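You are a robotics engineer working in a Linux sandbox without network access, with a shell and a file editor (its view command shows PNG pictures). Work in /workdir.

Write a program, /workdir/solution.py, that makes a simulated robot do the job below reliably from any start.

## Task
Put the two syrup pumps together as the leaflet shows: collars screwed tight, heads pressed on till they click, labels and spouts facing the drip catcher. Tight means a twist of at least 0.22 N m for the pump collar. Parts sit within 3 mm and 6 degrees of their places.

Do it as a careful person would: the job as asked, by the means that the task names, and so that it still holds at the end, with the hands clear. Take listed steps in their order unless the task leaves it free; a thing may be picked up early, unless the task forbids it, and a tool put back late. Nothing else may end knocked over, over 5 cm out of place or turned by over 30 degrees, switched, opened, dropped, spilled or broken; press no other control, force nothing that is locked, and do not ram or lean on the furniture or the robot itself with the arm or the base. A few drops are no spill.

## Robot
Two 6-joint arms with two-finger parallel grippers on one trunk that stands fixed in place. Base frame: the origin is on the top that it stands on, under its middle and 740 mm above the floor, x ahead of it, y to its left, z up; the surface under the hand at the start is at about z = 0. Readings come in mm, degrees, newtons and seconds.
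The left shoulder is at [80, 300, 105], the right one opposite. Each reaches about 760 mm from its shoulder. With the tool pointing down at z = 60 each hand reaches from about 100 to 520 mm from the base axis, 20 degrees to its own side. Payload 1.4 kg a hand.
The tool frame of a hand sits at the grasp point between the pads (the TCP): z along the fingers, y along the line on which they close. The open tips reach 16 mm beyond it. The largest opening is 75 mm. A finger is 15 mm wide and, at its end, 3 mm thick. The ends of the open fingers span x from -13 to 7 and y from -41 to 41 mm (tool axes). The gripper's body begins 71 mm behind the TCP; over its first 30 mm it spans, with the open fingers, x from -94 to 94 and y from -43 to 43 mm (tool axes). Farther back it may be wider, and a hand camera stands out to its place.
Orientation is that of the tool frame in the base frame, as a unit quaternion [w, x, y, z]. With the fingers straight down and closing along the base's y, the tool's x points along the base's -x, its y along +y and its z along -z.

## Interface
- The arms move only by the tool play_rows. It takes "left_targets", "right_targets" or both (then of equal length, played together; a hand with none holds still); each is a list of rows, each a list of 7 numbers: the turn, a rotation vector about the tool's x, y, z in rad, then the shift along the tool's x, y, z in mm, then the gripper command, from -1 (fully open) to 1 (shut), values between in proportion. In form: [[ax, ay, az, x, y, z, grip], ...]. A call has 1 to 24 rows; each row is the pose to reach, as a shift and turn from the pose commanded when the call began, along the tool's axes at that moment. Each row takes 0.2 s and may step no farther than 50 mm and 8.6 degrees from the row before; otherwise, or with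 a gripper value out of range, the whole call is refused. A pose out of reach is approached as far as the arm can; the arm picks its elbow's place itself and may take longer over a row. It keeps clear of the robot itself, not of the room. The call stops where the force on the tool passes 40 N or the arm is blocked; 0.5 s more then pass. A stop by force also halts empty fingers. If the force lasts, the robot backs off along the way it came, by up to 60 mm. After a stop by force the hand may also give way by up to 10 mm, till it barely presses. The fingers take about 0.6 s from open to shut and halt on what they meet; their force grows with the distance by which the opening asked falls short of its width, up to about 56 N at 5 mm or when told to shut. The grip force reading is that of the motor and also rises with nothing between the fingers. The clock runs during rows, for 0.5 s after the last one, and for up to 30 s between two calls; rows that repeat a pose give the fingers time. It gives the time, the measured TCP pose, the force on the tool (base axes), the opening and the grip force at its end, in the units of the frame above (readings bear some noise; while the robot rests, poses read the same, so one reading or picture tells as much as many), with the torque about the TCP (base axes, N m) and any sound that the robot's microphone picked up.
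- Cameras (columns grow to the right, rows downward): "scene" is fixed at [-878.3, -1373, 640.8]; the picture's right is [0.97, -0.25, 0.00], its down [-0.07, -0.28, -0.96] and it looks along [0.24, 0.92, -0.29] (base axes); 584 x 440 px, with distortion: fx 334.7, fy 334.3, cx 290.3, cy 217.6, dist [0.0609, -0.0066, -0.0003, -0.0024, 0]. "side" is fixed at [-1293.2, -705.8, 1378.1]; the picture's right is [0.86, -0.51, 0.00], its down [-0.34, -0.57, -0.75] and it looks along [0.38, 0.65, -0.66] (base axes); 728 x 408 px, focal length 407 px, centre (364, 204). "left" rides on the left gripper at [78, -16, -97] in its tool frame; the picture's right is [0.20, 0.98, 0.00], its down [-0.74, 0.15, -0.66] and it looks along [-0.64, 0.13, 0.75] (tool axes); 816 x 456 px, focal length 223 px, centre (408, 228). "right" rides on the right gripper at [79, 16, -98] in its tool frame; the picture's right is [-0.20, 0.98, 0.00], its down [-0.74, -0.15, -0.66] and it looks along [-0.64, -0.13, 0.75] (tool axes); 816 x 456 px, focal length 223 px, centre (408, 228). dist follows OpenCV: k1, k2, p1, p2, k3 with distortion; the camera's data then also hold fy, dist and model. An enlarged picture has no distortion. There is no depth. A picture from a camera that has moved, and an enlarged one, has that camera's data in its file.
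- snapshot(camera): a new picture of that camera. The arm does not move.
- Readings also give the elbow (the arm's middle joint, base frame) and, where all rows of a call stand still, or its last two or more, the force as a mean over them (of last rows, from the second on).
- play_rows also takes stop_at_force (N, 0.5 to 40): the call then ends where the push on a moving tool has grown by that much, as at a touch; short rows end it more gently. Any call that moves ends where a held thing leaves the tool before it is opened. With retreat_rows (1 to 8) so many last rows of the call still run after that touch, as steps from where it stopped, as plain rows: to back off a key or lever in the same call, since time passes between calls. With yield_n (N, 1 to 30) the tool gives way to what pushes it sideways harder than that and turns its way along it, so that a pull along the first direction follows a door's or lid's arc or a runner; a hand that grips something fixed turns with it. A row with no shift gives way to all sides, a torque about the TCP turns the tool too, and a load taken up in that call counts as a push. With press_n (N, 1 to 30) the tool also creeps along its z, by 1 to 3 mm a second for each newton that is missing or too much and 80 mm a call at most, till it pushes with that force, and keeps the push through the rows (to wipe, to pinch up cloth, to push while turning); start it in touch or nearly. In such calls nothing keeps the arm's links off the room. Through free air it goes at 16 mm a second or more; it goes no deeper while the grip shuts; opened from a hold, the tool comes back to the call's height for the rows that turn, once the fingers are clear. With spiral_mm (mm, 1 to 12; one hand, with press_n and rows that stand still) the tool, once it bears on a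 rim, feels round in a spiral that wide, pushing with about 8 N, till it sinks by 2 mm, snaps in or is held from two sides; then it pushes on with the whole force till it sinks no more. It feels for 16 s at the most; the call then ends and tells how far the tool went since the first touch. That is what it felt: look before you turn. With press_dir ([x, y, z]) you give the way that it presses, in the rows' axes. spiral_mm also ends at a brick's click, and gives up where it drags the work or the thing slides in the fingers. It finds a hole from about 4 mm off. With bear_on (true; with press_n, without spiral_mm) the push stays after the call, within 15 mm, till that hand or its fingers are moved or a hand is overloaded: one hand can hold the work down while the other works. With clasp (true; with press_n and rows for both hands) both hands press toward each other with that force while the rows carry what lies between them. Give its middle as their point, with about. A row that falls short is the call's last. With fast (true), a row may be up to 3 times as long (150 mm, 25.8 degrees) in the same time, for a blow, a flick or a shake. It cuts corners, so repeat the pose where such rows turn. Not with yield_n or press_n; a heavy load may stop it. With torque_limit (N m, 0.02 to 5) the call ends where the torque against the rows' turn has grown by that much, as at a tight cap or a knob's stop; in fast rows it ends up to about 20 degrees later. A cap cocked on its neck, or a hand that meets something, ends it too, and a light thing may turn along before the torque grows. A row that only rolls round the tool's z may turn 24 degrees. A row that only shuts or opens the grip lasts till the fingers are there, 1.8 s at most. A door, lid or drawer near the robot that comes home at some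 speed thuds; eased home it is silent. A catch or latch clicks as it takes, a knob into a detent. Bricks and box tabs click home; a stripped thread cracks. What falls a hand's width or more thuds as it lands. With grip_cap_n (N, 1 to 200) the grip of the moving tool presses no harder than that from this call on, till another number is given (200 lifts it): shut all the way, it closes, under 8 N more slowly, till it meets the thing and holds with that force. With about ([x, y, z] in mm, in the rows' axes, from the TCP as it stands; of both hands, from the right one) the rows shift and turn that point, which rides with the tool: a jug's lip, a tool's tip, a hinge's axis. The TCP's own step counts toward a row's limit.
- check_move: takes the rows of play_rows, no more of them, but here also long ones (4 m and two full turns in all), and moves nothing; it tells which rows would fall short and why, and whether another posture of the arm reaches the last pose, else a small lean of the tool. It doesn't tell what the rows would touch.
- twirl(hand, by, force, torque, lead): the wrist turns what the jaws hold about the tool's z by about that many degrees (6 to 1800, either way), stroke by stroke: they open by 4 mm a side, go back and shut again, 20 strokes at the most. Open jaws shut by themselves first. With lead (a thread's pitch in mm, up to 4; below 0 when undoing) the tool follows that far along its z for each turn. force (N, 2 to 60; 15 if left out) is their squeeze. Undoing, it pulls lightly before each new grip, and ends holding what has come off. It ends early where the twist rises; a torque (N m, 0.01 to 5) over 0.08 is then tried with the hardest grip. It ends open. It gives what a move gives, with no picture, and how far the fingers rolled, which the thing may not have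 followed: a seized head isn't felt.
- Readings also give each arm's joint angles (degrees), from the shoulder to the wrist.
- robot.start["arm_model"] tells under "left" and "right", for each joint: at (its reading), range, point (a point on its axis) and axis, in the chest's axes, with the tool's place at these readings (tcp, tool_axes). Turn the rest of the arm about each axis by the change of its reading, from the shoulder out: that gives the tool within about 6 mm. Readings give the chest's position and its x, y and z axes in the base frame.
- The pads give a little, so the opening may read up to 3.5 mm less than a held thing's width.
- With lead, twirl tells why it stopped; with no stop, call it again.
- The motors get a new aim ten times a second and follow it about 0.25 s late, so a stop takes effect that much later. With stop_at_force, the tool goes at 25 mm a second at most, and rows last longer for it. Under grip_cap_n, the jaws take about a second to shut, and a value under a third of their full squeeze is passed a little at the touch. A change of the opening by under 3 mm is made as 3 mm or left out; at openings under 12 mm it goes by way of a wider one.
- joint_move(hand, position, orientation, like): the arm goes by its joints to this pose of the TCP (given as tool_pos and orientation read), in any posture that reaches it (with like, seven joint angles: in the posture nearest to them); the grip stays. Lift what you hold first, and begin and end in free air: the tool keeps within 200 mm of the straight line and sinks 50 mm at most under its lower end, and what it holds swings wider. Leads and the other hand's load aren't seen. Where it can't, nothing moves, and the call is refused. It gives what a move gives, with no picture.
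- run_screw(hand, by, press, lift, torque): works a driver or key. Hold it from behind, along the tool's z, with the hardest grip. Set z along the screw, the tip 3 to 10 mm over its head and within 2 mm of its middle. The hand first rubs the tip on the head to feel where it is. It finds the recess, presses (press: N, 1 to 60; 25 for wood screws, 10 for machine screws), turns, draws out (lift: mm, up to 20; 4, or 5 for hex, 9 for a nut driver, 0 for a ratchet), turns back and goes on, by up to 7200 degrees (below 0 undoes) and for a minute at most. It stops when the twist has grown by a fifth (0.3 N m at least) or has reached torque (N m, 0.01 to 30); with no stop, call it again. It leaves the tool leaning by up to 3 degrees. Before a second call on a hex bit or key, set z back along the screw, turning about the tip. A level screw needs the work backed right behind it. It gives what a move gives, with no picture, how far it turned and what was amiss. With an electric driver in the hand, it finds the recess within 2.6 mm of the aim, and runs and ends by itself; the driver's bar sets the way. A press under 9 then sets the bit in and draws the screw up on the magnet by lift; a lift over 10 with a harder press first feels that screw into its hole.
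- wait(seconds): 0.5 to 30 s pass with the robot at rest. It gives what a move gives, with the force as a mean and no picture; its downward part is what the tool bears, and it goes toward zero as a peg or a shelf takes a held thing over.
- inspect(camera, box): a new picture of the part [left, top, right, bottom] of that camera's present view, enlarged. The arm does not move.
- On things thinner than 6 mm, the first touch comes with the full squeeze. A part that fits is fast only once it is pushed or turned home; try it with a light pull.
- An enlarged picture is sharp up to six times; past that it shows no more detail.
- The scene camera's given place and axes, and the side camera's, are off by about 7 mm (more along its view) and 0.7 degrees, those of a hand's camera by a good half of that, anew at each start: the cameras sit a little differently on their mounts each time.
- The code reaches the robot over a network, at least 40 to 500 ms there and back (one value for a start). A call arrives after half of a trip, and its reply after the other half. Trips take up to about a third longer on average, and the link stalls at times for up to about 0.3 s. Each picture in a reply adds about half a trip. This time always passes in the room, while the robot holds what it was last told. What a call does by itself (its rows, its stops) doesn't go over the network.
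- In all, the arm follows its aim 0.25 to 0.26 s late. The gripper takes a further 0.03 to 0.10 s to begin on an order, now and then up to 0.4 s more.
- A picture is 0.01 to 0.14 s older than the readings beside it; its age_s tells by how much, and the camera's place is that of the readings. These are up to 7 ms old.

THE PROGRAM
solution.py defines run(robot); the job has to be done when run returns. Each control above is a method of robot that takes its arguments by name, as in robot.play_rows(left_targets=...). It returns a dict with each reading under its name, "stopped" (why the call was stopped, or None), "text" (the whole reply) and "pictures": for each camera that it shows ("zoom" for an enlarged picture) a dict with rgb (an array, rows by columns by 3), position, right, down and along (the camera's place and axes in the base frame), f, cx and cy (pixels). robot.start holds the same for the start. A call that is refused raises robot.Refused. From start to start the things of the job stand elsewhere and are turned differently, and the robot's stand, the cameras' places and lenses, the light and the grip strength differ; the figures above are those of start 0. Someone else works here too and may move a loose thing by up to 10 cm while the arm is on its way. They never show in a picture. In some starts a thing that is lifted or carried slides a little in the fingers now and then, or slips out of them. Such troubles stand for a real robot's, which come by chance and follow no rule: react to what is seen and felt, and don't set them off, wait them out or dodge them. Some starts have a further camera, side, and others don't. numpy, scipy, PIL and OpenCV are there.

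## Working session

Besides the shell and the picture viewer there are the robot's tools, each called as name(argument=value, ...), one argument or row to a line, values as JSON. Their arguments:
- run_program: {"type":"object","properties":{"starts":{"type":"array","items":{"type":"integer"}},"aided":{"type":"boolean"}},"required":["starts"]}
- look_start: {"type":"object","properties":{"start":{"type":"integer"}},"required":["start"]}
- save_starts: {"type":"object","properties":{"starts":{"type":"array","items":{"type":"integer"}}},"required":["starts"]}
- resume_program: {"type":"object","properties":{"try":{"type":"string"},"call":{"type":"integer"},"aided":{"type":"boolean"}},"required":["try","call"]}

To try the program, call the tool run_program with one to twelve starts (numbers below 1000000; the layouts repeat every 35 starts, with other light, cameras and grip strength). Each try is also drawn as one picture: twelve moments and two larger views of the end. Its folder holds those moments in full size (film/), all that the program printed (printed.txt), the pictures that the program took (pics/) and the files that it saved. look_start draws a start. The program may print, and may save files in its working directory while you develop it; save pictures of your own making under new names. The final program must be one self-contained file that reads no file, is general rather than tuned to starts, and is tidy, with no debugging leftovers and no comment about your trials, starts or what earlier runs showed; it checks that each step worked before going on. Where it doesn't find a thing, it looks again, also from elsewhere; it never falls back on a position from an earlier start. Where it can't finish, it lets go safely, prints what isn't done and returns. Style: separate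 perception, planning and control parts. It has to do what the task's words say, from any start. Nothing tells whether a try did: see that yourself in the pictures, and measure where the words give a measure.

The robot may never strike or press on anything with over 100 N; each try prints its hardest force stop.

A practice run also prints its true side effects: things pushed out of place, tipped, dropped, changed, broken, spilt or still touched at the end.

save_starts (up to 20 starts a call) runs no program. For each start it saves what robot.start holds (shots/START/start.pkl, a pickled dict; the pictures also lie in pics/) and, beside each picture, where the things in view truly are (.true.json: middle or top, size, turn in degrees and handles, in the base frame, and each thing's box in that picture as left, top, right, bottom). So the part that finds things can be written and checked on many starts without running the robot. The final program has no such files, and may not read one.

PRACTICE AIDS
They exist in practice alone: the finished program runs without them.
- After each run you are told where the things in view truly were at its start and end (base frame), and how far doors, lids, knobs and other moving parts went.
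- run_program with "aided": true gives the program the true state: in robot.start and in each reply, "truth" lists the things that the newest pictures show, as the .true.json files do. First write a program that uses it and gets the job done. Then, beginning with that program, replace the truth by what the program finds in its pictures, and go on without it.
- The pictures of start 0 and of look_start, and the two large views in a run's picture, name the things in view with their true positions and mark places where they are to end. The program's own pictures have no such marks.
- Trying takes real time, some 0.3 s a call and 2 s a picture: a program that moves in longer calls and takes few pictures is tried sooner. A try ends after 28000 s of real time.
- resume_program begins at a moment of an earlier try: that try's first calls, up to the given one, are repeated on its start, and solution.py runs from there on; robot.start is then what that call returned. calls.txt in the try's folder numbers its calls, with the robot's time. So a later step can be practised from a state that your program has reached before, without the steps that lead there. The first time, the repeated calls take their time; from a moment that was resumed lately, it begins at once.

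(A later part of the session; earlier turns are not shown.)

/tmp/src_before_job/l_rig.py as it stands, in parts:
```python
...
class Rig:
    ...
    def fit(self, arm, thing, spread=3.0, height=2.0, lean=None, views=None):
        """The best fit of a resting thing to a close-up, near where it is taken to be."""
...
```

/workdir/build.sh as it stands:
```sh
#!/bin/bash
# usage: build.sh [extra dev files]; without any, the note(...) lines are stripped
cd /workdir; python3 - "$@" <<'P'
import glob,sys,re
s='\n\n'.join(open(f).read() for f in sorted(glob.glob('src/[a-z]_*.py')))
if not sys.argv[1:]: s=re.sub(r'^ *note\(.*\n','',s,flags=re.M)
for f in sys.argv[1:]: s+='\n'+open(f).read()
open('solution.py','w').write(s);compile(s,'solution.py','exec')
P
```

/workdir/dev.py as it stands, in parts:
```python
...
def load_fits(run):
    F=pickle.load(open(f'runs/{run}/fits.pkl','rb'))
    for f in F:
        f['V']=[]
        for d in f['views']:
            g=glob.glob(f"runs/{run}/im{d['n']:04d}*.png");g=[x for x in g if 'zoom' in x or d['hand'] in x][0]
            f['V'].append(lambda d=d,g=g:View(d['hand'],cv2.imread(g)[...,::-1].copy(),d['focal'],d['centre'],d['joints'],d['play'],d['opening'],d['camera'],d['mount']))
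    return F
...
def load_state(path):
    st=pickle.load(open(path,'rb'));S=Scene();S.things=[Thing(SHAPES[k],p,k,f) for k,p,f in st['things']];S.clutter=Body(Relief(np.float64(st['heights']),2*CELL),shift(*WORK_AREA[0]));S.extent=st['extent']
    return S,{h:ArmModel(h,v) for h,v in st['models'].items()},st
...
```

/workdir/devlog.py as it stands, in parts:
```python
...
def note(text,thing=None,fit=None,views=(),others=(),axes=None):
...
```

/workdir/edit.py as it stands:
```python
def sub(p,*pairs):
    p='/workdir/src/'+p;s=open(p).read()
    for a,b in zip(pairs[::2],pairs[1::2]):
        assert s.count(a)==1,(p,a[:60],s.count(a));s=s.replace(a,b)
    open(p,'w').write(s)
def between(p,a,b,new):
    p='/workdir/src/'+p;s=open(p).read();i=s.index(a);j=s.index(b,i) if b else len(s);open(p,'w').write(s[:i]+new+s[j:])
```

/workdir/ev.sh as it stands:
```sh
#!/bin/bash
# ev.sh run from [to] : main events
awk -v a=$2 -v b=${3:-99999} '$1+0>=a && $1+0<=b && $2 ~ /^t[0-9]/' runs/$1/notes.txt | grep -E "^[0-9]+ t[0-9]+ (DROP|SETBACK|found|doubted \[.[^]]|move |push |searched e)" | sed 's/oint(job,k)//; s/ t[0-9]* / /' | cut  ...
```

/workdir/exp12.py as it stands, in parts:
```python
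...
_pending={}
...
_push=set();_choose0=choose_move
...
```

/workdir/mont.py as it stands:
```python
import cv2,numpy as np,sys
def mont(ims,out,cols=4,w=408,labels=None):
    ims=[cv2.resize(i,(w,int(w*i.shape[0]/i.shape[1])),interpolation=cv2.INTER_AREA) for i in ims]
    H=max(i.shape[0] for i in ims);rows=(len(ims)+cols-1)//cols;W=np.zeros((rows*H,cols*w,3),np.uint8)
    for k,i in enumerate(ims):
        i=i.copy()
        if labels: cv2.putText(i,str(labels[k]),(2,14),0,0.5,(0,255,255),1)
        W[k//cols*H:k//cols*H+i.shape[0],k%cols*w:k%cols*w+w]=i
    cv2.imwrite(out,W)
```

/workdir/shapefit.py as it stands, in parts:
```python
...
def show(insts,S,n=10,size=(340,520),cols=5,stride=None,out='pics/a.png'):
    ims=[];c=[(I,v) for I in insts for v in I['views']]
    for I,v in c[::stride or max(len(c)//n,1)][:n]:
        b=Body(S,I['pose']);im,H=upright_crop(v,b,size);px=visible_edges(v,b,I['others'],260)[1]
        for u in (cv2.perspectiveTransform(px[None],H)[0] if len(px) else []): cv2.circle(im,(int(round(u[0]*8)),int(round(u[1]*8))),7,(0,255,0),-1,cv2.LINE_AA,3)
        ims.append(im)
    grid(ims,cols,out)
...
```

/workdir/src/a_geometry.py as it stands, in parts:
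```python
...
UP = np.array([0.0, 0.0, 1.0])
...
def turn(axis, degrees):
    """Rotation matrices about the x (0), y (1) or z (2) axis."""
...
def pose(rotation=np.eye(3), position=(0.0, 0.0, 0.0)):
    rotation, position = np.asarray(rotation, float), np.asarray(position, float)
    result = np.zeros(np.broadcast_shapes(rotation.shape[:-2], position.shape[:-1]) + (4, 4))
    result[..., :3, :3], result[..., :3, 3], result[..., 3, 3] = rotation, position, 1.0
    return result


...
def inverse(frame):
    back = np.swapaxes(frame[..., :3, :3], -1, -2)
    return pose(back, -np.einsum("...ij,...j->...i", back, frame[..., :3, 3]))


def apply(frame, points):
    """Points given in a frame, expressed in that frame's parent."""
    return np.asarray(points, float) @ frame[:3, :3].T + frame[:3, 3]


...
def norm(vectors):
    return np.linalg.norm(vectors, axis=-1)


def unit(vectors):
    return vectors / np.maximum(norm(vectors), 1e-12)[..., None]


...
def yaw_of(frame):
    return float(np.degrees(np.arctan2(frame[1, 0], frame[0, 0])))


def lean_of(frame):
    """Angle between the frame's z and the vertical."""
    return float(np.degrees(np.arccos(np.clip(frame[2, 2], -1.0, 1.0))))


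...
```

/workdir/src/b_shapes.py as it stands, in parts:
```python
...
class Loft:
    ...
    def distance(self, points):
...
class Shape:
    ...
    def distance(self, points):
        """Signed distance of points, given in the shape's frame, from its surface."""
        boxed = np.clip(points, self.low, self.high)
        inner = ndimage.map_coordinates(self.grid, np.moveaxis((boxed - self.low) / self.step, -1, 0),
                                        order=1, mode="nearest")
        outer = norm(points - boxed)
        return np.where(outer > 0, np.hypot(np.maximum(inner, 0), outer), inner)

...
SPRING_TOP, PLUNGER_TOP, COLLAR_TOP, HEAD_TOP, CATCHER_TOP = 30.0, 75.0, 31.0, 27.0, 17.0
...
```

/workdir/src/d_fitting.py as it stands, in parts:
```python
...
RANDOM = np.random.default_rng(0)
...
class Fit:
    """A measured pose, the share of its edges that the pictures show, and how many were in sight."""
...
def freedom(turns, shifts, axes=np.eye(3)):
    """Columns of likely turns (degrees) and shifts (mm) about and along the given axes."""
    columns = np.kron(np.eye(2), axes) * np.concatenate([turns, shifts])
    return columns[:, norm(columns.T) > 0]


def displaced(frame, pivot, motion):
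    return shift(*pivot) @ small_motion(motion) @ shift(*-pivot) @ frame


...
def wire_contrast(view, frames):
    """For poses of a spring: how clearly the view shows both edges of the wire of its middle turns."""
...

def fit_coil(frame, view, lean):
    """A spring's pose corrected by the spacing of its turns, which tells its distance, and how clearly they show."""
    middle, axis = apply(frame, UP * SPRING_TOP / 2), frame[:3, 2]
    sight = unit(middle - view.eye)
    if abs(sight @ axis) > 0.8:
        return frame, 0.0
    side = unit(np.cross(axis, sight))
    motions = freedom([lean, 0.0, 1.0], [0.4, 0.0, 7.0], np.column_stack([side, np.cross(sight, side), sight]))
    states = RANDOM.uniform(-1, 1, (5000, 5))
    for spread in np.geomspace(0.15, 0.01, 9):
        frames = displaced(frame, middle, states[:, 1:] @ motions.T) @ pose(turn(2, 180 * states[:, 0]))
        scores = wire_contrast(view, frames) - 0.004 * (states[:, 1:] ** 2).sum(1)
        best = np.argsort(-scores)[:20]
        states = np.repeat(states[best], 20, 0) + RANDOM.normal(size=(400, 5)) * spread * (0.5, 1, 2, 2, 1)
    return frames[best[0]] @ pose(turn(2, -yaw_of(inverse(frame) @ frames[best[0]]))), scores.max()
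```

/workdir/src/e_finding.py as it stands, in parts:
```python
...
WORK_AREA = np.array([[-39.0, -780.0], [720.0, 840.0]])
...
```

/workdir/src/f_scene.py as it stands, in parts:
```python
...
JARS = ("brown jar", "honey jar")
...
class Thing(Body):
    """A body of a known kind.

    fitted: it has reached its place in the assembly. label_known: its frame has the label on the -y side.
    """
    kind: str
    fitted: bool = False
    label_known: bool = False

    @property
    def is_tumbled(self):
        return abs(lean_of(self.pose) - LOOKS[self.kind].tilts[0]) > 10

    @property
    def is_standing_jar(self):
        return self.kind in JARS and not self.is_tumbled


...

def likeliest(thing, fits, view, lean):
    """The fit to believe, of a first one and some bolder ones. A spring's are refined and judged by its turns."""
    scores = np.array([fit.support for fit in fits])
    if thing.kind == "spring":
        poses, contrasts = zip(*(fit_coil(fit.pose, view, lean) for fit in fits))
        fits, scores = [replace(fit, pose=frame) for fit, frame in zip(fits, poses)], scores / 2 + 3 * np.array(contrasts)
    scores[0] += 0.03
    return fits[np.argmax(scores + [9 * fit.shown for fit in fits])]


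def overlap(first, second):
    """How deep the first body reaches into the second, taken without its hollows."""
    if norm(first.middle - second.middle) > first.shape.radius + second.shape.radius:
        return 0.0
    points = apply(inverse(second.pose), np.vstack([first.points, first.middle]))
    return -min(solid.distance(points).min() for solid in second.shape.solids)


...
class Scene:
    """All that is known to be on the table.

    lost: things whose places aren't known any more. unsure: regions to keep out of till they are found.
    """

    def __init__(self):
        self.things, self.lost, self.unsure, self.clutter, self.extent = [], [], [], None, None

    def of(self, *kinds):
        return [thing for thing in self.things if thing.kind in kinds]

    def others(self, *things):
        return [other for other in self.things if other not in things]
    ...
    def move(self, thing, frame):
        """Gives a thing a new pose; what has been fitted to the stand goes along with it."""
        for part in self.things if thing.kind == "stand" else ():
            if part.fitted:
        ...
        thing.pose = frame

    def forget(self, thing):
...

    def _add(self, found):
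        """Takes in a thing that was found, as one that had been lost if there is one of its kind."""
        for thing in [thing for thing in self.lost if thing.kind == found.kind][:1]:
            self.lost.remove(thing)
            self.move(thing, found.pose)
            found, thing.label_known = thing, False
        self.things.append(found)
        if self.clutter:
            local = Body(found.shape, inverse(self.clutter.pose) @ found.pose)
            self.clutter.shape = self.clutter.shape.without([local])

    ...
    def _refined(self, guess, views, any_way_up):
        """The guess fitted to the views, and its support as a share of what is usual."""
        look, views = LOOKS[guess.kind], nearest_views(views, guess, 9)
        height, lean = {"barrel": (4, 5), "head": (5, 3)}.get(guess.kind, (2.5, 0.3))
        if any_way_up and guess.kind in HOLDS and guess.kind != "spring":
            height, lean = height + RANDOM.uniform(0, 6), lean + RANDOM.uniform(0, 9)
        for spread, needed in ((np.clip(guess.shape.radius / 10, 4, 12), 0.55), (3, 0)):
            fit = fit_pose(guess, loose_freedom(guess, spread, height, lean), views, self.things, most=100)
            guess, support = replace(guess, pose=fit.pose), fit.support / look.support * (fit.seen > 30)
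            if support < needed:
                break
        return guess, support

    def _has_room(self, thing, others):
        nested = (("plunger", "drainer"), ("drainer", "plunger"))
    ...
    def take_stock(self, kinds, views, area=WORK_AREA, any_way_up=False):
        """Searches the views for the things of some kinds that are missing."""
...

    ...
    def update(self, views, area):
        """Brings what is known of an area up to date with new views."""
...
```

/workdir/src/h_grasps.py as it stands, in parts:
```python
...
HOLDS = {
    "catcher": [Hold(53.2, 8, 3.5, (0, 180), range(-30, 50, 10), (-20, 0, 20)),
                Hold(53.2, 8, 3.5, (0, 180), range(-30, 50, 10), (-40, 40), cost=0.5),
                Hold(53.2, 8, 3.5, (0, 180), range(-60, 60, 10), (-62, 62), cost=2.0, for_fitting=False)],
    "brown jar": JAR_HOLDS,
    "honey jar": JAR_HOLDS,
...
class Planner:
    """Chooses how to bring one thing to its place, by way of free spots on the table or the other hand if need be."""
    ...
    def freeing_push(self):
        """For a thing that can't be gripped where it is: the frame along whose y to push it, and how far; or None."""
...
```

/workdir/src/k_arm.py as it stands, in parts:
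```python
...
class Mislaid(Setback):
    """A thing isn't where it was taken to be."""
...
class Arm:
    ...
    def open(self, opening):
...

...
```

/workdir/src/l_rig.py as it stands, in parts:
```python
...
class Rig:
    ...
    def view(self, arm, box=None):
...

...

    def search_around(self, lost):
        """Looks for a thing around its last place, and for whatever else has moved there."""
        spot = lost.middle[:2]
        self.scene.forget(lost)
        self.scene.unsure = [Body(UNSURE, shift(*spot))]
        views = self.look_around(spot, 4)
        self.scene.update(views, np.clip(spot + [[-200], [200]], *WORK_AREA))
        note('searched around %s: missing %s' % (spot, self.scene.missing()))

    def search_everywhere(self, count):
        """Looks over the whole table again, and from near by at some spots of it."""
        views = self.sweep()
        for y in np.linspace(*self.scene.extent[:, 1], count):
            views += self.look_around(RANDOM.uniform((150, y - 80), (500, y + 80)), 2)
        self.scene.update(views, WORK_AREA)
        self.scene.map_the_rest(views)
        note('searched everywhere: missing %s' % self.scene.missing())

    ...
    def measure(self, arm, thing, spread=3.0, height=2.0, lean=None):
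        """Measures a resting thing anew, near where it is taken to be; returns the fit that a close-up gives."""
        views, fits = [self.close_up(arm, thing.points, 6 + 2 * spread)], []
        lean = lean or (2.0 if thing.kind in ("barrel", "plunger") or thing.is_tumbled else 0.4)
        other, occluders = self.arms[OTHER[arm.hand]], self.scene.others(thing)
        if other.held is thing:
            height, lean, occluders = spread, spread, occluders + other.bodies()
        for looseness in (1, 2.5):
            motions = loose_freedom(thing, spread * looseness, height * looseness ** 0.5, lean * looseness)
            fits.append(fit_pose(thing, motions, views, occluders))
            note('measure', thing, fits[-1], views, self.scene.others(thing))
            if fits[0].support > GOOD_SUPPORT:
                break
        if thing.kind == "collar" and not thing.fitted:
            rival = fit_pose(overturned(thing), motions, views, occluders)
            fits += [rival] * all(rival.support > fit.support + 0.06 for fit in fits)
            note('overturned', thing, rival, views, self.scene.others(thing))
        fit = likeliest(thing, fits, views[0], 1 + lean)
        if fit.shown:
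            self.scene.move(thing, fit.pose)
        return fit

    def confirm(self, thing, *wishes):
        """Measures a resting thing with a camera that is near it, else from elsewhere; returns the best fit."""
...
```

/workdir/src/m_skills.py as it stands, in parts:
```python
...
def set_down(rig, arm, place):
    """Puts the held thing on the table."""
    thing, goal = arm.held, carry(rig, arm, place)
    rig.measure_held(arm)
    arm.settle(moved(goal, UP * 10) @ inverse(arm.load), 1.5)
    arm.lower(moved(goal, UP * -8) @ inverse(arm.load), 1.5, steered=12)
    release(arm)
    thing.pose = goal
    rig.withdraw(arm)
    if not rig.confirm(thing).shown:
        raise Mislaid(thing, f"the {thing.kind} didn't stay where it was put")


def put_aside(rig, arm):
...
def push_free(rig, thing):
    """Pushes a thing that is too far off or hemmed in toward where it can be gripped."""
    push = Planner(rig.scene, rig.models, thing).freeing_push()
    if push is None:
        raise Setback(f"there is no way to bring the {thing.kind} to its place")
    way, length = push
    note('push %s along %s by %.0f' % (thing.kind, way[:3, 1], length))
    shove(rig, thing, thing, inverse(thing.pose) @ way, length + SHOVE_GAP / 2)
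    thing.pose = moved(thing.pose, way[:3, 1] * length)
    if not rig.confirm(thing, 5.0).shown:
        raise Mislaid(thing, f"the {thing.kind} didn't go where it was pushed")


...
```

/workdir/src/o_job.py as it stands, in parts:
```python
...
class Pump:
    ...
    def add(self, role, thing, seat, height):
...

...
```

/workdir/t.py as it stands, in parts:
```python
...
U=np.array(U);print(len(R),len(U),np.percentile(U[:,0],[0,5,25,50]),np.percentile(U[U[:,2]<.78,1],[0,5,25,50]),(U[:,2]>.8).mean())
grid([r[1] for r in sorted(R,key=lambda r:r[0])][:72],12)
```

View /workdir/pics/a.png

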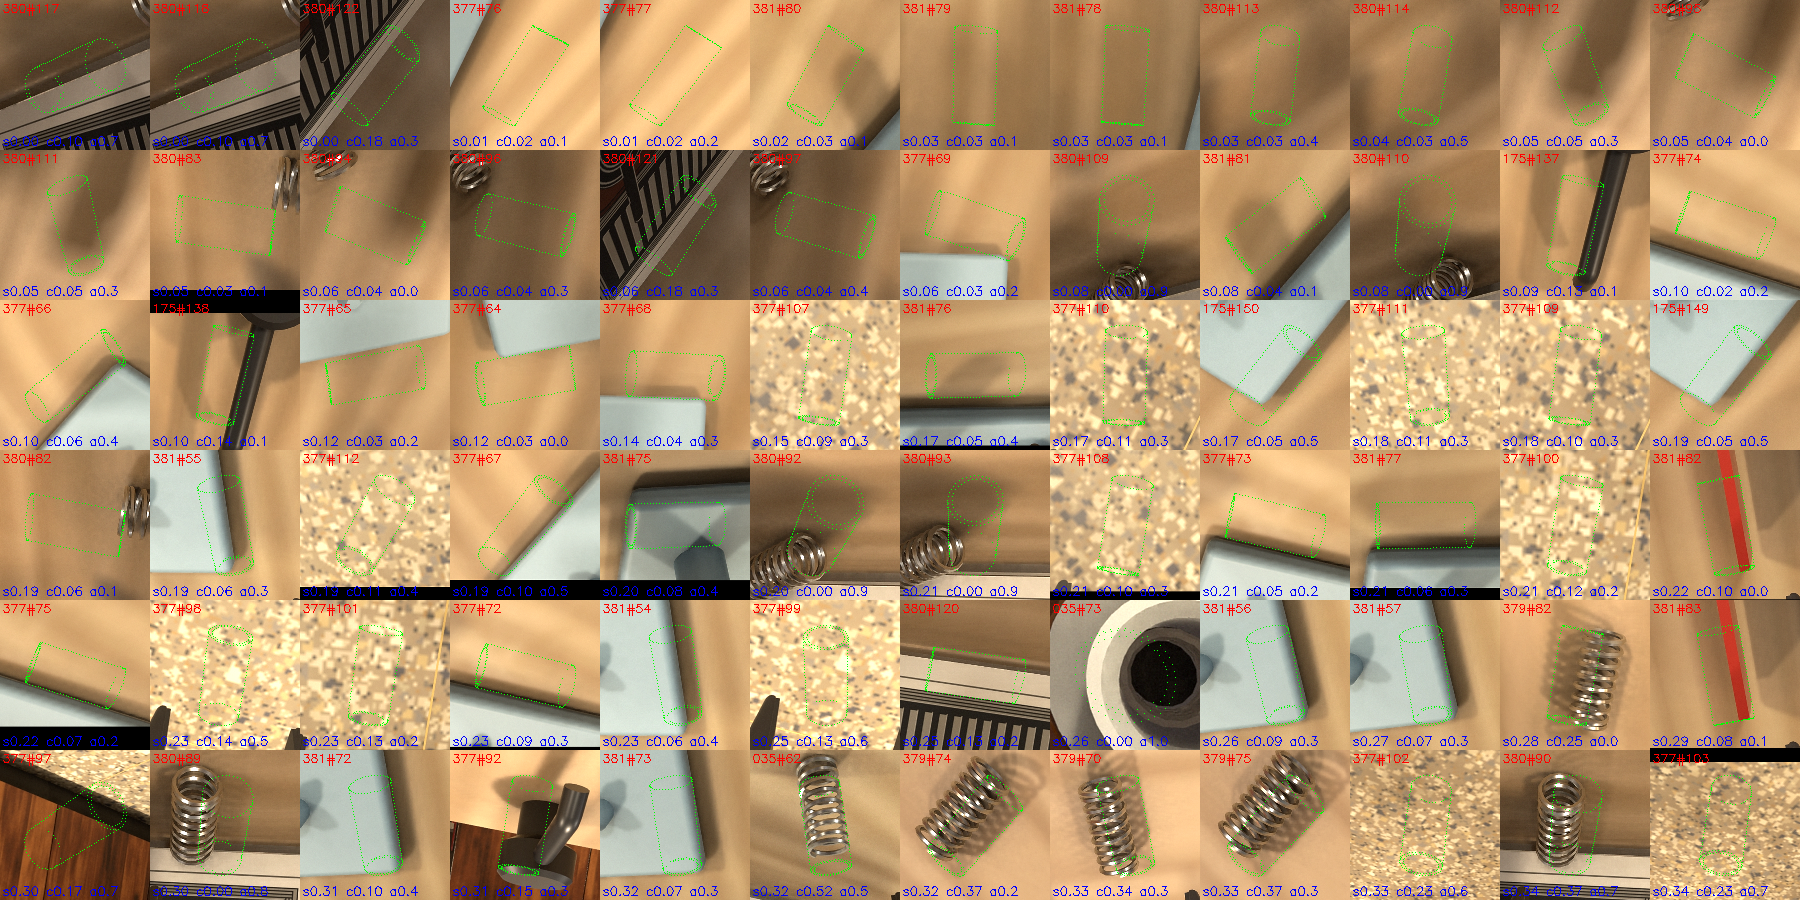

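```bash
cd /workdir && export OMP_NUM_THREADS=1 && sed -i 's/\[:72\],12/[72:144],12/' t.py && python3 t.py; ./ev.sh 023_start77 450 | head -50;  ./ev.sh 023_start80 633 | head -70
```

```text
147 131 [0.51 0.59 0.64 0.67] [0.26 0.53 0.61 0.65] 0.17557251908396945
450 DROP spring at [326.3 121.6 201.9]
452 SETBACK the spring was let fallry
463 doubted ['head']
463 found head s1.26 lean 13 at [175.3 -52.5   8.8]
463 found spring s1.06 lean 90 at [278.7 273.1   4. ]
463 push spring along [ 1.  -0.2  0. ] by 70
510 SETBACK the spring didn't go where it was pushed    ~~~~^^
518 doubted ['drainer', 'plunger']
518 found drainer s1.13 lean 0 at [327.1 385.9  22.2]
518 found plunger s1.07 lean 0 at [336.6 358.9  45.7]
518 found spring s1.28 lean 90 at [337.1 289.2   5.2]
518 push spring along [-0.9  0.5  0. ] by 70
564 SETBACK the spring didn't go where it was pushed    ~~~~^^
572 doubted ['drainer', 'plunger']
572 found drainer s1.16 lean 0 at [312.6 423.   21.6]
572 found plunger s1.04 lean 1 at [318.6 394.4  45.6]
572 found spring s1.38 lean 90 at [311.4 325.1   1. ]
572 move spring left tilt 30 final True
621 move spring left tilt 90 final True
635 SETBACK the fingers missed the spring    ~^^
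647 doubted ['drainer', 'plunger']
647 found drainer s1.15 lean 0 at [327.1 435.1  21.8]
647 found plunger s1.05 lean 1 at [334.3 407.5  46. ]
647 found spring s1.12 lean 0 at [180.8 519.8  13.6]
647 move spring left tilt 50 final True
650 SETBACK the spring isn't where it was   ~~~~~~~~~~^^^^^^^^^^^^
660 found spring s1.33 lean 90 at [349.6 712.5   6.5]
660 push spring along [-0.6 -0.8  0. ] by 70
704 move spring left tilt 90 final False
707 SETBACK the spring isn't where it was   ~~~~~~~~~~^^^^^^^^^^^^
717 found spring s1.24 lean 90 at [103.6 734.1   8.7]
717 move spring left tilt 80 final True
720 SETBACK the spring isn't where it was   ~~~~~~~~~~^^^^^^^^^^^^
730 found spring s1.01 lean 0 at [ 65.6 659.    5.5]
730 move spring left tilt 30 final True
733 SETBACK the spring isn't where it was   ~~~~~~~~~~^^^^^^^^^^^^
743 found spring s1.05 lean 90 at [249.6 838.4   4.5]
743 push spring along [ 0.6 -0.8  0. ] by 70
787 move spring left tilt 50 final True
790 SETBACK the spring isn't where it was   ~~~~~~~~~~^^^^^^^^^^^^
799 found spring s1.04 lean 90 at [390.4 695.6   8.7]
799 move spring left tilt 50 final True
803 SETBACK the spring isn't where it was   ~~~~~~~~~~^^^^^^^^^^^^
811 found spring s1.24 lean 90 at [226.7 749.5   7.4]
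811 move spring left tilt 90 final True
815 SETBACK the spring isn't where it was   ~~~~~~~~~~^^^^^^^^^^^^
823 found spring s1.11 lean 0 at [378.  673.3  15.1]
823 move spring left tilt 30 final True
833 SETBACK the fingers missed the spring    ~^^
633 DROP spring at [416.4  45.9 230.4]
635 SETBACK the spring was let fallry
647 found spring s1.34 lean 90 at [493.  171.9   3.4]
647 push spring along [-0.3  0.9  0. ] by 70
692 push spring along [-0.3 -0.9  0. ] by 30
722 move spring left tilt 120 final False
725 SETBACK the spring isn't where it was   ~~~~~~~~~~^^^^^^^^^^^^
735 found spring s1.20 lean 90 at [489.8 217.3   7.9]
735 push spring along [-0.3  0.9  0. ] by 70
780 SETBACK the spring didn't go where it was pushed    ~~~~^^
788 found spring s1.34 lean 90 at [493.8 257.1   7.9]
788 move spring right tilt 50 final True
840 push spring along [-0.3  0.9  0. ] by 70
889 SETBACK the spring didn't go where it was pushed    ~~~~^^
900 found spring s1.35 lean 90 at [502.2 280.1   3.9]
900 push spring along [-0. -1.  0.] by 70
946 SETBACK the spring didn't go where it was pushed    ~~~~^^
954 found spring s1.34 lean 90 at [489.7 276.3   7.5]
954 move spring left tilt 90 final True
998 move plunger left tilt 30 final True
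1053 move plunger left tilt 30 final True
1108 move collar right tilt 50 final True
1130 DROP collar at [498.3  40.  204.7]
1132 SETBACK the collar was let fallry
1144 found collar s0.96 lean 179 at [457.4  79.6  15.6]
1144 SETBACK there is no way to bring the collar to its place^
1144 SETBACK there is no way to bring the collar to its place^
1144 move collar left tilt 30 final True
1382 SETBACK there is no way to bring the collar to its place^
1382 SETBACK there is no way to bring the collar to its place^
1382 SETBACK there is no way to bring the collar to its place^
1382 SETBACK there is no way to bring the collar to its place^
1382 SETBACK there is no way to bring the collar to its place^
1382 SETBACK there is no way to bring the collar to its place^
1382 SETBACK there is no way to bring the collar to its place^
1382 SETBACK there is no way to bring the collar to its place^
1382 SETBACK there is no way to bring the collar to its place^
```

View /workdir/pics/a.png

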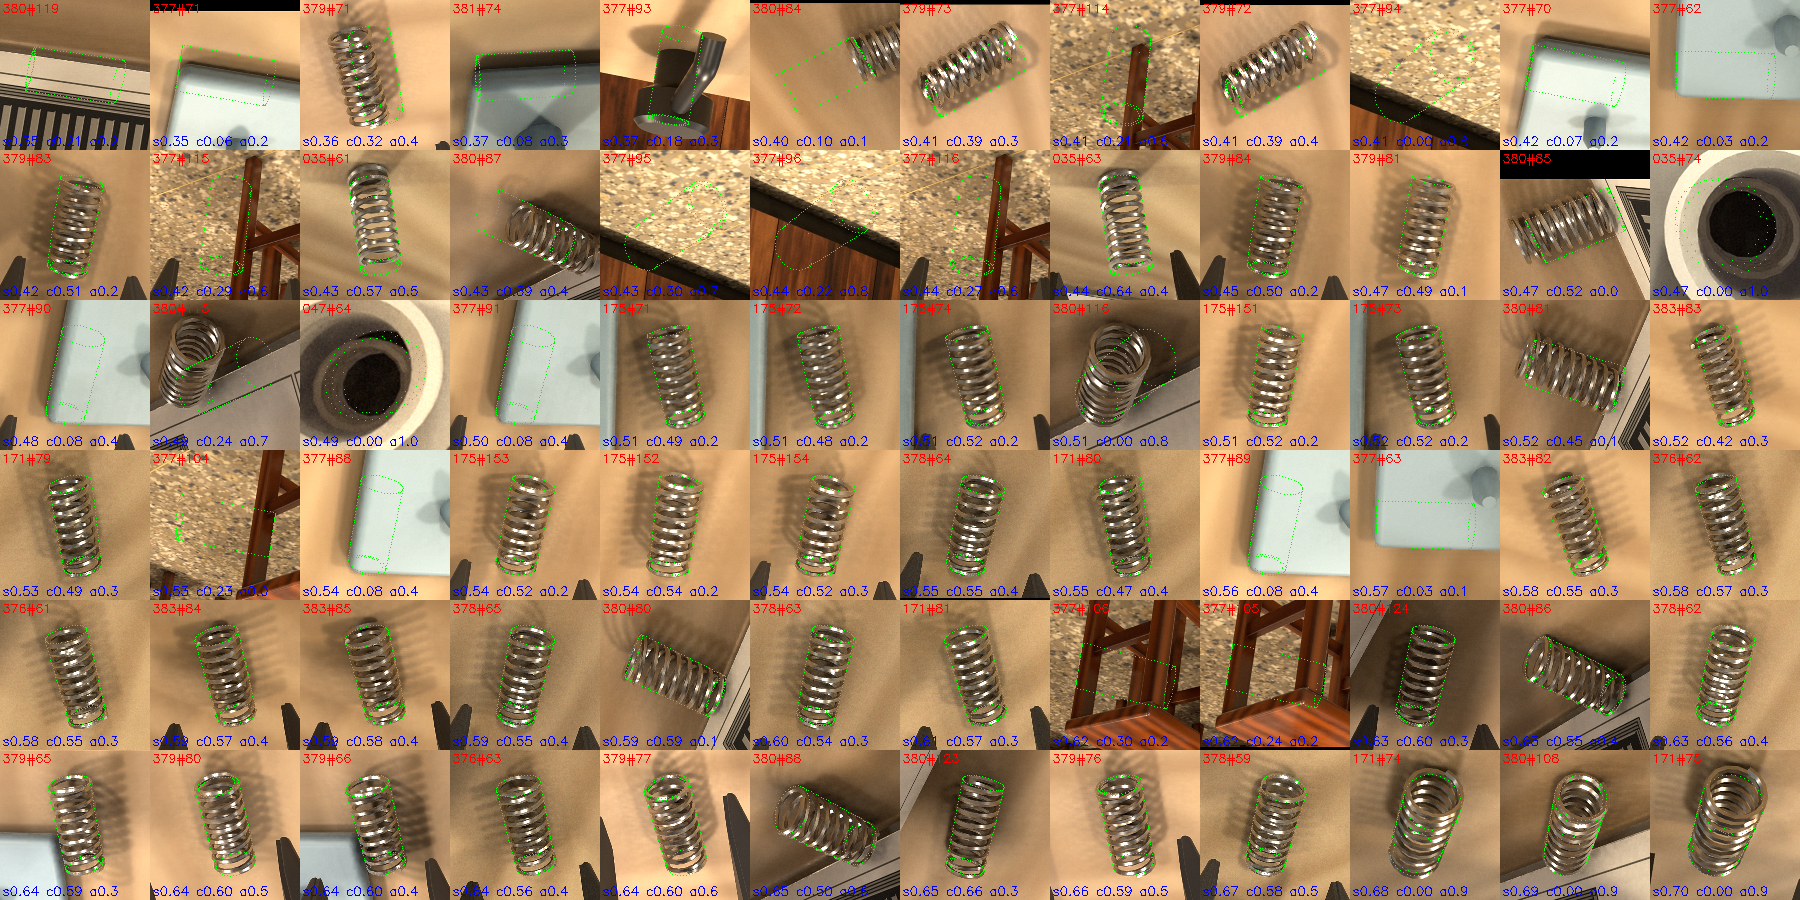

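```bash
cd /workdir && export OMP_NUM_THREADS=1 && cat > t.py <<'E'
exec(open('dev.py').read())
U={'held':[],'measure':[]}
for p in sorted(glob.glob('runs/02[0-3]_start*/fits.pkl')):
    run=p.split('/')[1];F=load_fits(run);best={}
    for k,f in enumerate(F):
        if f['kind']=='spring' and f['text'] in U and f['support']>0.42 and (f['text']=='held' or (lean_of(f['pose'])<20 and f['pose'][2,3]<30)):
            try: v=f['V'][0]()
            except Exception: continue
            T,c=fit_coil(f['pose'],v,5.);along=abs(unit(f['pose'][:3,3]-v.eye)@f['pose'][:3,2])
            key=(f['text'],f['views'][0]['n'])
            if c>0: best[key]=max(best.get(key,(0,)),(round(float(c),2),round(f['support'],2),round(float(along),2),run[2]+run[-2:],k))
    for (t,_),x in best.items(): U[t].append(x)
for t in U: print(t,len(U[t]),sorted(U[t])[:8],np.median([u[0] for u in U[t]]))
E
python3 t.py
```

```text
held 176 [(0.52, 0.6, 0.17, '175', 76), (0.52, 0.64, 0.04, '175', 122), (0.54, 0.59, 0.15, '175', 116), (0.54, 0.66, 0.15, '175', 111), (0.55, 0.62, 0.3, '175', 107), (0.55, 0.7, 0.19, '381', 68), (0.55, 0.72, 0.55, '048', 88), (0.56, 0.6, 0.14, '175', 130)] 0.695
measure 107 [(0.26, 0.51, 0.6, '377', 113), (0.28, 0.44, 0.56, '377', 116), (0.51, 0.63, 0.64, '383', 77), (0.52, 0.59, 0.59, '383', 78), (0.53, 0.65, 0.64, '379', 62), (0.54, 0.63, 0.62, '377', 58), (0.54, 0.66, 0.57, '377', 59), (0.55, 0.65, 0.63, '173', 54)] 0.65
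```

```bash
cd /workdir && export OMP_NUM_THREADS=1 && python3 - <<'E'
from edit import *
between('d_fitting.py','def fit_coil(',None,'''def fit_coil(fit, view, lean):
    """A spring's fit corrected by the spacing of its turns, which tells its distance, and judged by how they show."""
    middle = apply(fit.pose, UP * SPRING_TOP / 2)
    sight = unit(middle - view.eye)
    side = unit(np.cross(fit.pose[:3, 2], sight))
    motions = freedom([lean, 0.0, 1.0], [0.4, 0.0, 7.0], np.column_stack([side, np.cross(sight, side), sight]))
    states = RANDOM.uniform(-1, 1, (5000, 5))
    for spread in np.geomspace(0.15, 0.01, 9):
        frames = displaced(fit.pose, middle, states[:, 1:] @ motions.T) @ pose(turn(2, 180 * states[:, 0]))
        scores = wire_contrast(view, frames) - 0.004 * (states[:, 1:] ** 2).sum(1)
        best = np.argsort(-scores)[:20]
        states = np.repeat(states[best], 20, 0) + RANDOM.normal(size=(400, 5)) * spread * (0.5, 1, 2, 2, 1)
    frame = frames[best[0]] @ pose(turn(2, -yaw_of(inverse(fit.pose) @ frames[best[0]])))
    return Fit(frame, 0.17 * fit.support + 0.95 * scores.max(), fit.seen)
''')
between('f_scene.py','def likeliest(','def overlap(','''def likeliest(thing, fits, view, lean):
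    """The fit to believe, of a first one and some bolder ones. A spring seen from its side is judged by its turns."""
    favour = 0.03
    if thing.kind == "spring" and abs(unit(thing.middle - view.eye) @ thing.pose[:3, 2]) < 0.8:
        fits, favour = [fit_coil(fit, view, lean) for fit in fits], 0.01
    return max(fits, key=lambda fit: (fit.shown, fit.support + favour * (fit is fits[0])))


''')
sub('f_scene.py','''    lost: things whose places aren't known any more. unsure: regions to keep out of till they are found.
''','''    lost: things whose places aren't known any more. unsure: regions to keep out of till they are found.
    phantoms: things that wide views seemed to show, but close-ups didn't.
''','''        self.things, self.lost, self.unsure, self.clutter, self.extent = [], [], [], None, None
''','''        self.things, self.lost, self.unsure, self.phantoms = [], [], [], []
        self.clutter, self.extent = None, None
''','''    def _add(self, found):''','''    def disbelieve(self, thing):
        self.phantoms.append(replace(thing))
        self.forget(thing)

    def _add(self, found):''','''            found, thing.label_known = thing, False
        self.things.append(found)
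''','''            found, thing.label_known, thing.unproven = thing, False, found.unproven
        self.things.append(found)
''','''    fitted: it has reached its place in the assembly. label_known: its frame has the label on the -y side.
''','''    fitted: it has reached its place in the assembly. label_known: its frame has the label on the -y side.
    unproven: it was found in a search for things lying any way up, and no close-up has shown it since.
''','''    label_known: bool = False
''','''    label_known: bool = False
    unproven: bool = False
''','''                break
        return guess, support
''','''                break
        letdowns = sum(other.kind == guess.kind and norm(other.middle - guess.middle) < 20 for other in self.phantoms)
        return replace(guess, unproven=any_way_up and guess.kind in HOLDS), support - 0.25 * letdowns
''')
sub('l_rig.py','''    def search_around(self, lost):''','''    def _find_anew(self, views, area):
        """Brings an area up to date by wide views; a part that they seem to show has to bear a closer look."""
        self.scene.update(views, area)
        for rounds_left in reversed(range(4)):
            phantoms = [thing for thing in self.scene.things if thing.unproven and not self.confirm(thing, 4.0).shown]
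            for thing in phantoms:
                note('phantom %s at %s' % (thing.kind, thing.middle))
                self.scene.disbelieve(thing)
            if phantoms and rounds_left:
                self.scene.take_stock(HOLDS, views, area, any_way_up=True)

    def search_around(self, lost):''','''        self.scene.update(views, np.clip(spot''','''        self._find_anew(views, np.clip(spot''','''        self.scene.update(views, WORK_AREA)
''','''        self._find_anew(views, WORK_AREA)
''','''            self.scene.move(thing, fit.pose)
        return fit''','''            self.scene.move(thing, fit.pose)
            thing.unproven = False
        return fit''')
sub('m_skills.py','''    push = Planner(rig.scene, rig.models, thing).freeing_push()
''','''    if not rig.confirm(thing).shown:
        raise Mislaid(thing, f"the {thing.kind} isn't where it was")
    push = Planner(rig.scene, rig.models, thing).freeing_push()
''')
E
cat exp12.py exp11.py res.sh; for s in 78 79 80 83; do echo == $s; ./ev.sh 023_start$s 41 | grep -B4 -A3 "no way to bring the barrel\|head didn't go" | head -24; done
```

```text
# dev: the program lets things fall on purpose, to exercise the recovery
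_pending={}
def _plan_drops(job):
    rng=np.random.default_rng(int(abs(job.rig.arms['left'].reading[0,3]*10+job.rig.arms['right'].reading[2,3]*1000)))
    for k in ('collar','head','spring'): _pending[k]=rng.uniform(0.2,1.0)
    _pending[str(rng.choice(JARS))]=0.0
    _push.add(str(rng.choice(['barrel','collar','head'])))
    note('DROPS %s'%_pending)
HOOKS['first']=_plan_drops
def _drop(arm):
    thing=arm.held;_pending.pop(thing.kind);note('DROP %s at %s'%(thing.kind,thing.middle))
    arm.open(arm.opening+7);arm._play(np.array([arm.aim]*3))
    raise Mislaid(thing,f"the {thing.kind} was let fall")
_lift0,_follow0=lift,Arm.follow
def lift(rig,arm):
    _lift0(rig,arm)
    if _pending.get(arm.held.kind)==0: _drop(arm)
def _follow(self,path):
    if self.held and _pending.get(self.held.kind):
        _follow0(self,path[:max(int(len(path)*_pending[self.held.kind]),2)]);_drop(self)
    _follow0(self,path)
Arm.follow=_follow

_push=set();_choose0=choose_move
def choose_move(rig,thing,goal,shunned):
    if thing.kind in _push and thing.points[:,2].min()<3 and thing.middle[2]<17:
        _push.clear();return None
    return _choose0(rig,thing,goal,shunned)
def _fresh(job):
    for a in job.rig.arms.values(): a.aim=a.reading;a.lead=np.zeros(6);a.grip=max(1-2*a.opening/75,-1)
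HOOKS['first']=_fresh
LAST=13
#!/bin/bash
# usage: res.sh run checkpoint [exp file]  -> builds solution.py that resumes there; prints the call number
cd /workdir; python3 - "$1" "$2" <<'P'
import sys,pickle,base64
b=open(f'runs/{sys.argv[1]}/state_{sys.argv[2]}.pkl','rb').read();open('/tmp/state.py','w').write('STATE=%r\n'%base64.b64encode(b).decode());print('call',pickle.loads(b)['n'])
P
./build.sh devlog.py /tmp/state.py $3
== 78
1315 SETBACK the head was let fallarry
1326 found head s1.25 lean 91 at [413.1 426.    8.6]
1326 push head along [-0.3 -0.9  0. ] by 70
1369 push head along [ 0.6 -0.8  0. ] by 70
1415 SETBACK the head didn't go where it was pushed)
1423 found head s1.14 lean 179 at [421.2 304.6  13.1]
1423 move head left tilt 50 final True
1479 move head left tilt 180 final False
== 79
1270 DROP head at [402.6 191.3  38.6]
1272 SETBACK the head was let fallarry
1283 found head s1.16 lean 72 at [382.8 195.8   8.4]
1283 push head along [-0.6 -0.8  0. ] by 70
1330 SETBACK the head didn't go where it was pushed)
1338 found head s1.11 lean 92 at [357.4 175.   10. ]
1338 move head right tilt 88 final False
1396 move head left tilt 40 final True
== 80
219 move brown jar right tilt 30 final False
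265 move brown jar right tilt 30 final False
312 move brown jar right tilt 50 final True
377 move honey jar right tilt 40 final True
434 SETBACK there is no way to bring the barrel to its place^
434 move barrel left tilt 80 final False
465 move barrel left tilt 65 final True
536 move barrel right tilt 70 final True
== 83
191 DROP honey jar at [ 473.6 -190.9   89.1]
193 SETBACK the honey jar was let fall
203 found honey jar s1.82 lean 0 at [ 473.8 -189.4   67. ]
203 move honey jar right tilt 40 final True
251 SETBACK there is no way to bring the barrel to its place^
251 move barrel left tilt 80 final False
281 move barrel left tilt 75 final True
369 move barrel right tilt 120 final False
```

```bash
cd /workdir && export OMP_NUM_THREADS=1 && cat > t.py <<'E'
exec(open('dev.py').read())
for run in ('023_start80','023_start83'):
    S,M,st=load_state(f'runs/{run}/state_3.pkl')
    for b in S.of('barrel'):
        t=time.time();P=Planner(S,M,b);r=P.freeing_push()
        print(run,b.middle,r and (r[0][:3,1],r[0][:3,3],r[1]),'%.0fs'%(time.time()-t),[(getattr(o,'kind','?'),round(float(o.distance(b.points).min()))) for o in P.obstacles if o.distance(b.points).min()<50])
E
python3 t.py; grep -h " push [a-z]" runs/0[12]*/notes.txt | wc -l;  grep -l " push [a-z]" runs/0[12]*/notes.txt
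```

```text
023_start80 [ 453.26 -219.71   11.78] (array([-0.64,  0.77,  0.  ]), array([ 459.58, -270.45,    3.83]), 70) 16s [('?', 43)]
023_start80 [339.16 319.41  15.97] None 4s [('drainer', 0), ('plunger', 5)]
023_start83 [ 525.97 -330.78   16.12] (array([-0.64,  0.77,  0.  ]), array([ 570.72, -397.23,    5.72]), 70) 5s [('?', 10)]
023_start83 [350.18 204.01  15.85] None 8s [('drainer', 0), ('plunger', 9), ('spring', 46)]
42
runs/021_start75/notes.txt
runs/023_start76/notes.txt
runs/023_start77/notes.txt
runs/023_start78/notes.txt
runs/023_start79/notes.txt
runs/023_start80/notes.txt
runs/023_start81/notes.txt
```

```bash
cd /workdir && export OMP_NUM_THREADS=1 && python3 - <<'E'
s=open('exp12.py').read()
s=s[:s.index('_push=set()')].replace("for k in ('collar','head','spring')","for k in ('spring','plunger','barrel')").replace("    _pending[str(rng.choice(JARS))]=0.0\n","").replace("    _push.add(str(rng.choice(['barrel','collar','head'])))\n","").replace("uniform(0.2,1.0)","uniform(0.1,0.7)")
open('exp14.py','w').write(s+'LAST=9\n')
E
./build.sh devlog.py && python3 mock.py 008_start0 && ./build.sh devlog.py exp14.py; sed -i 's/|found|/|found|phantom|/' ev.sh
```

```text
Setback: the spring isn't where it was.
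Setback: the spring isn't where it was.
Setback: no spring can be found.
Setback: no spring can be found.
Setback: no spring can be found.
Setback: no spring can be found.
Setback: no spring can be found.
Setback: no spring can be found.
Setback: no spring can be found.
Not done: fit the spring of the brown jar; fit the spring of the honey jar; fit the plunger of the brown jar; fit the plunger of the honey jar; fit the collar of the brown jar; tighten the collar of the brown jar; fit the collar of the honey jar; tighten the collar of the honey jar; fit the head of the brown jar; fit the head of the honey jar; set the head of the brown jar right; set the head of the honey jar right; take the hands clear.
008_start0 sim 1864 s, 531 calls, cpu 37 s
```

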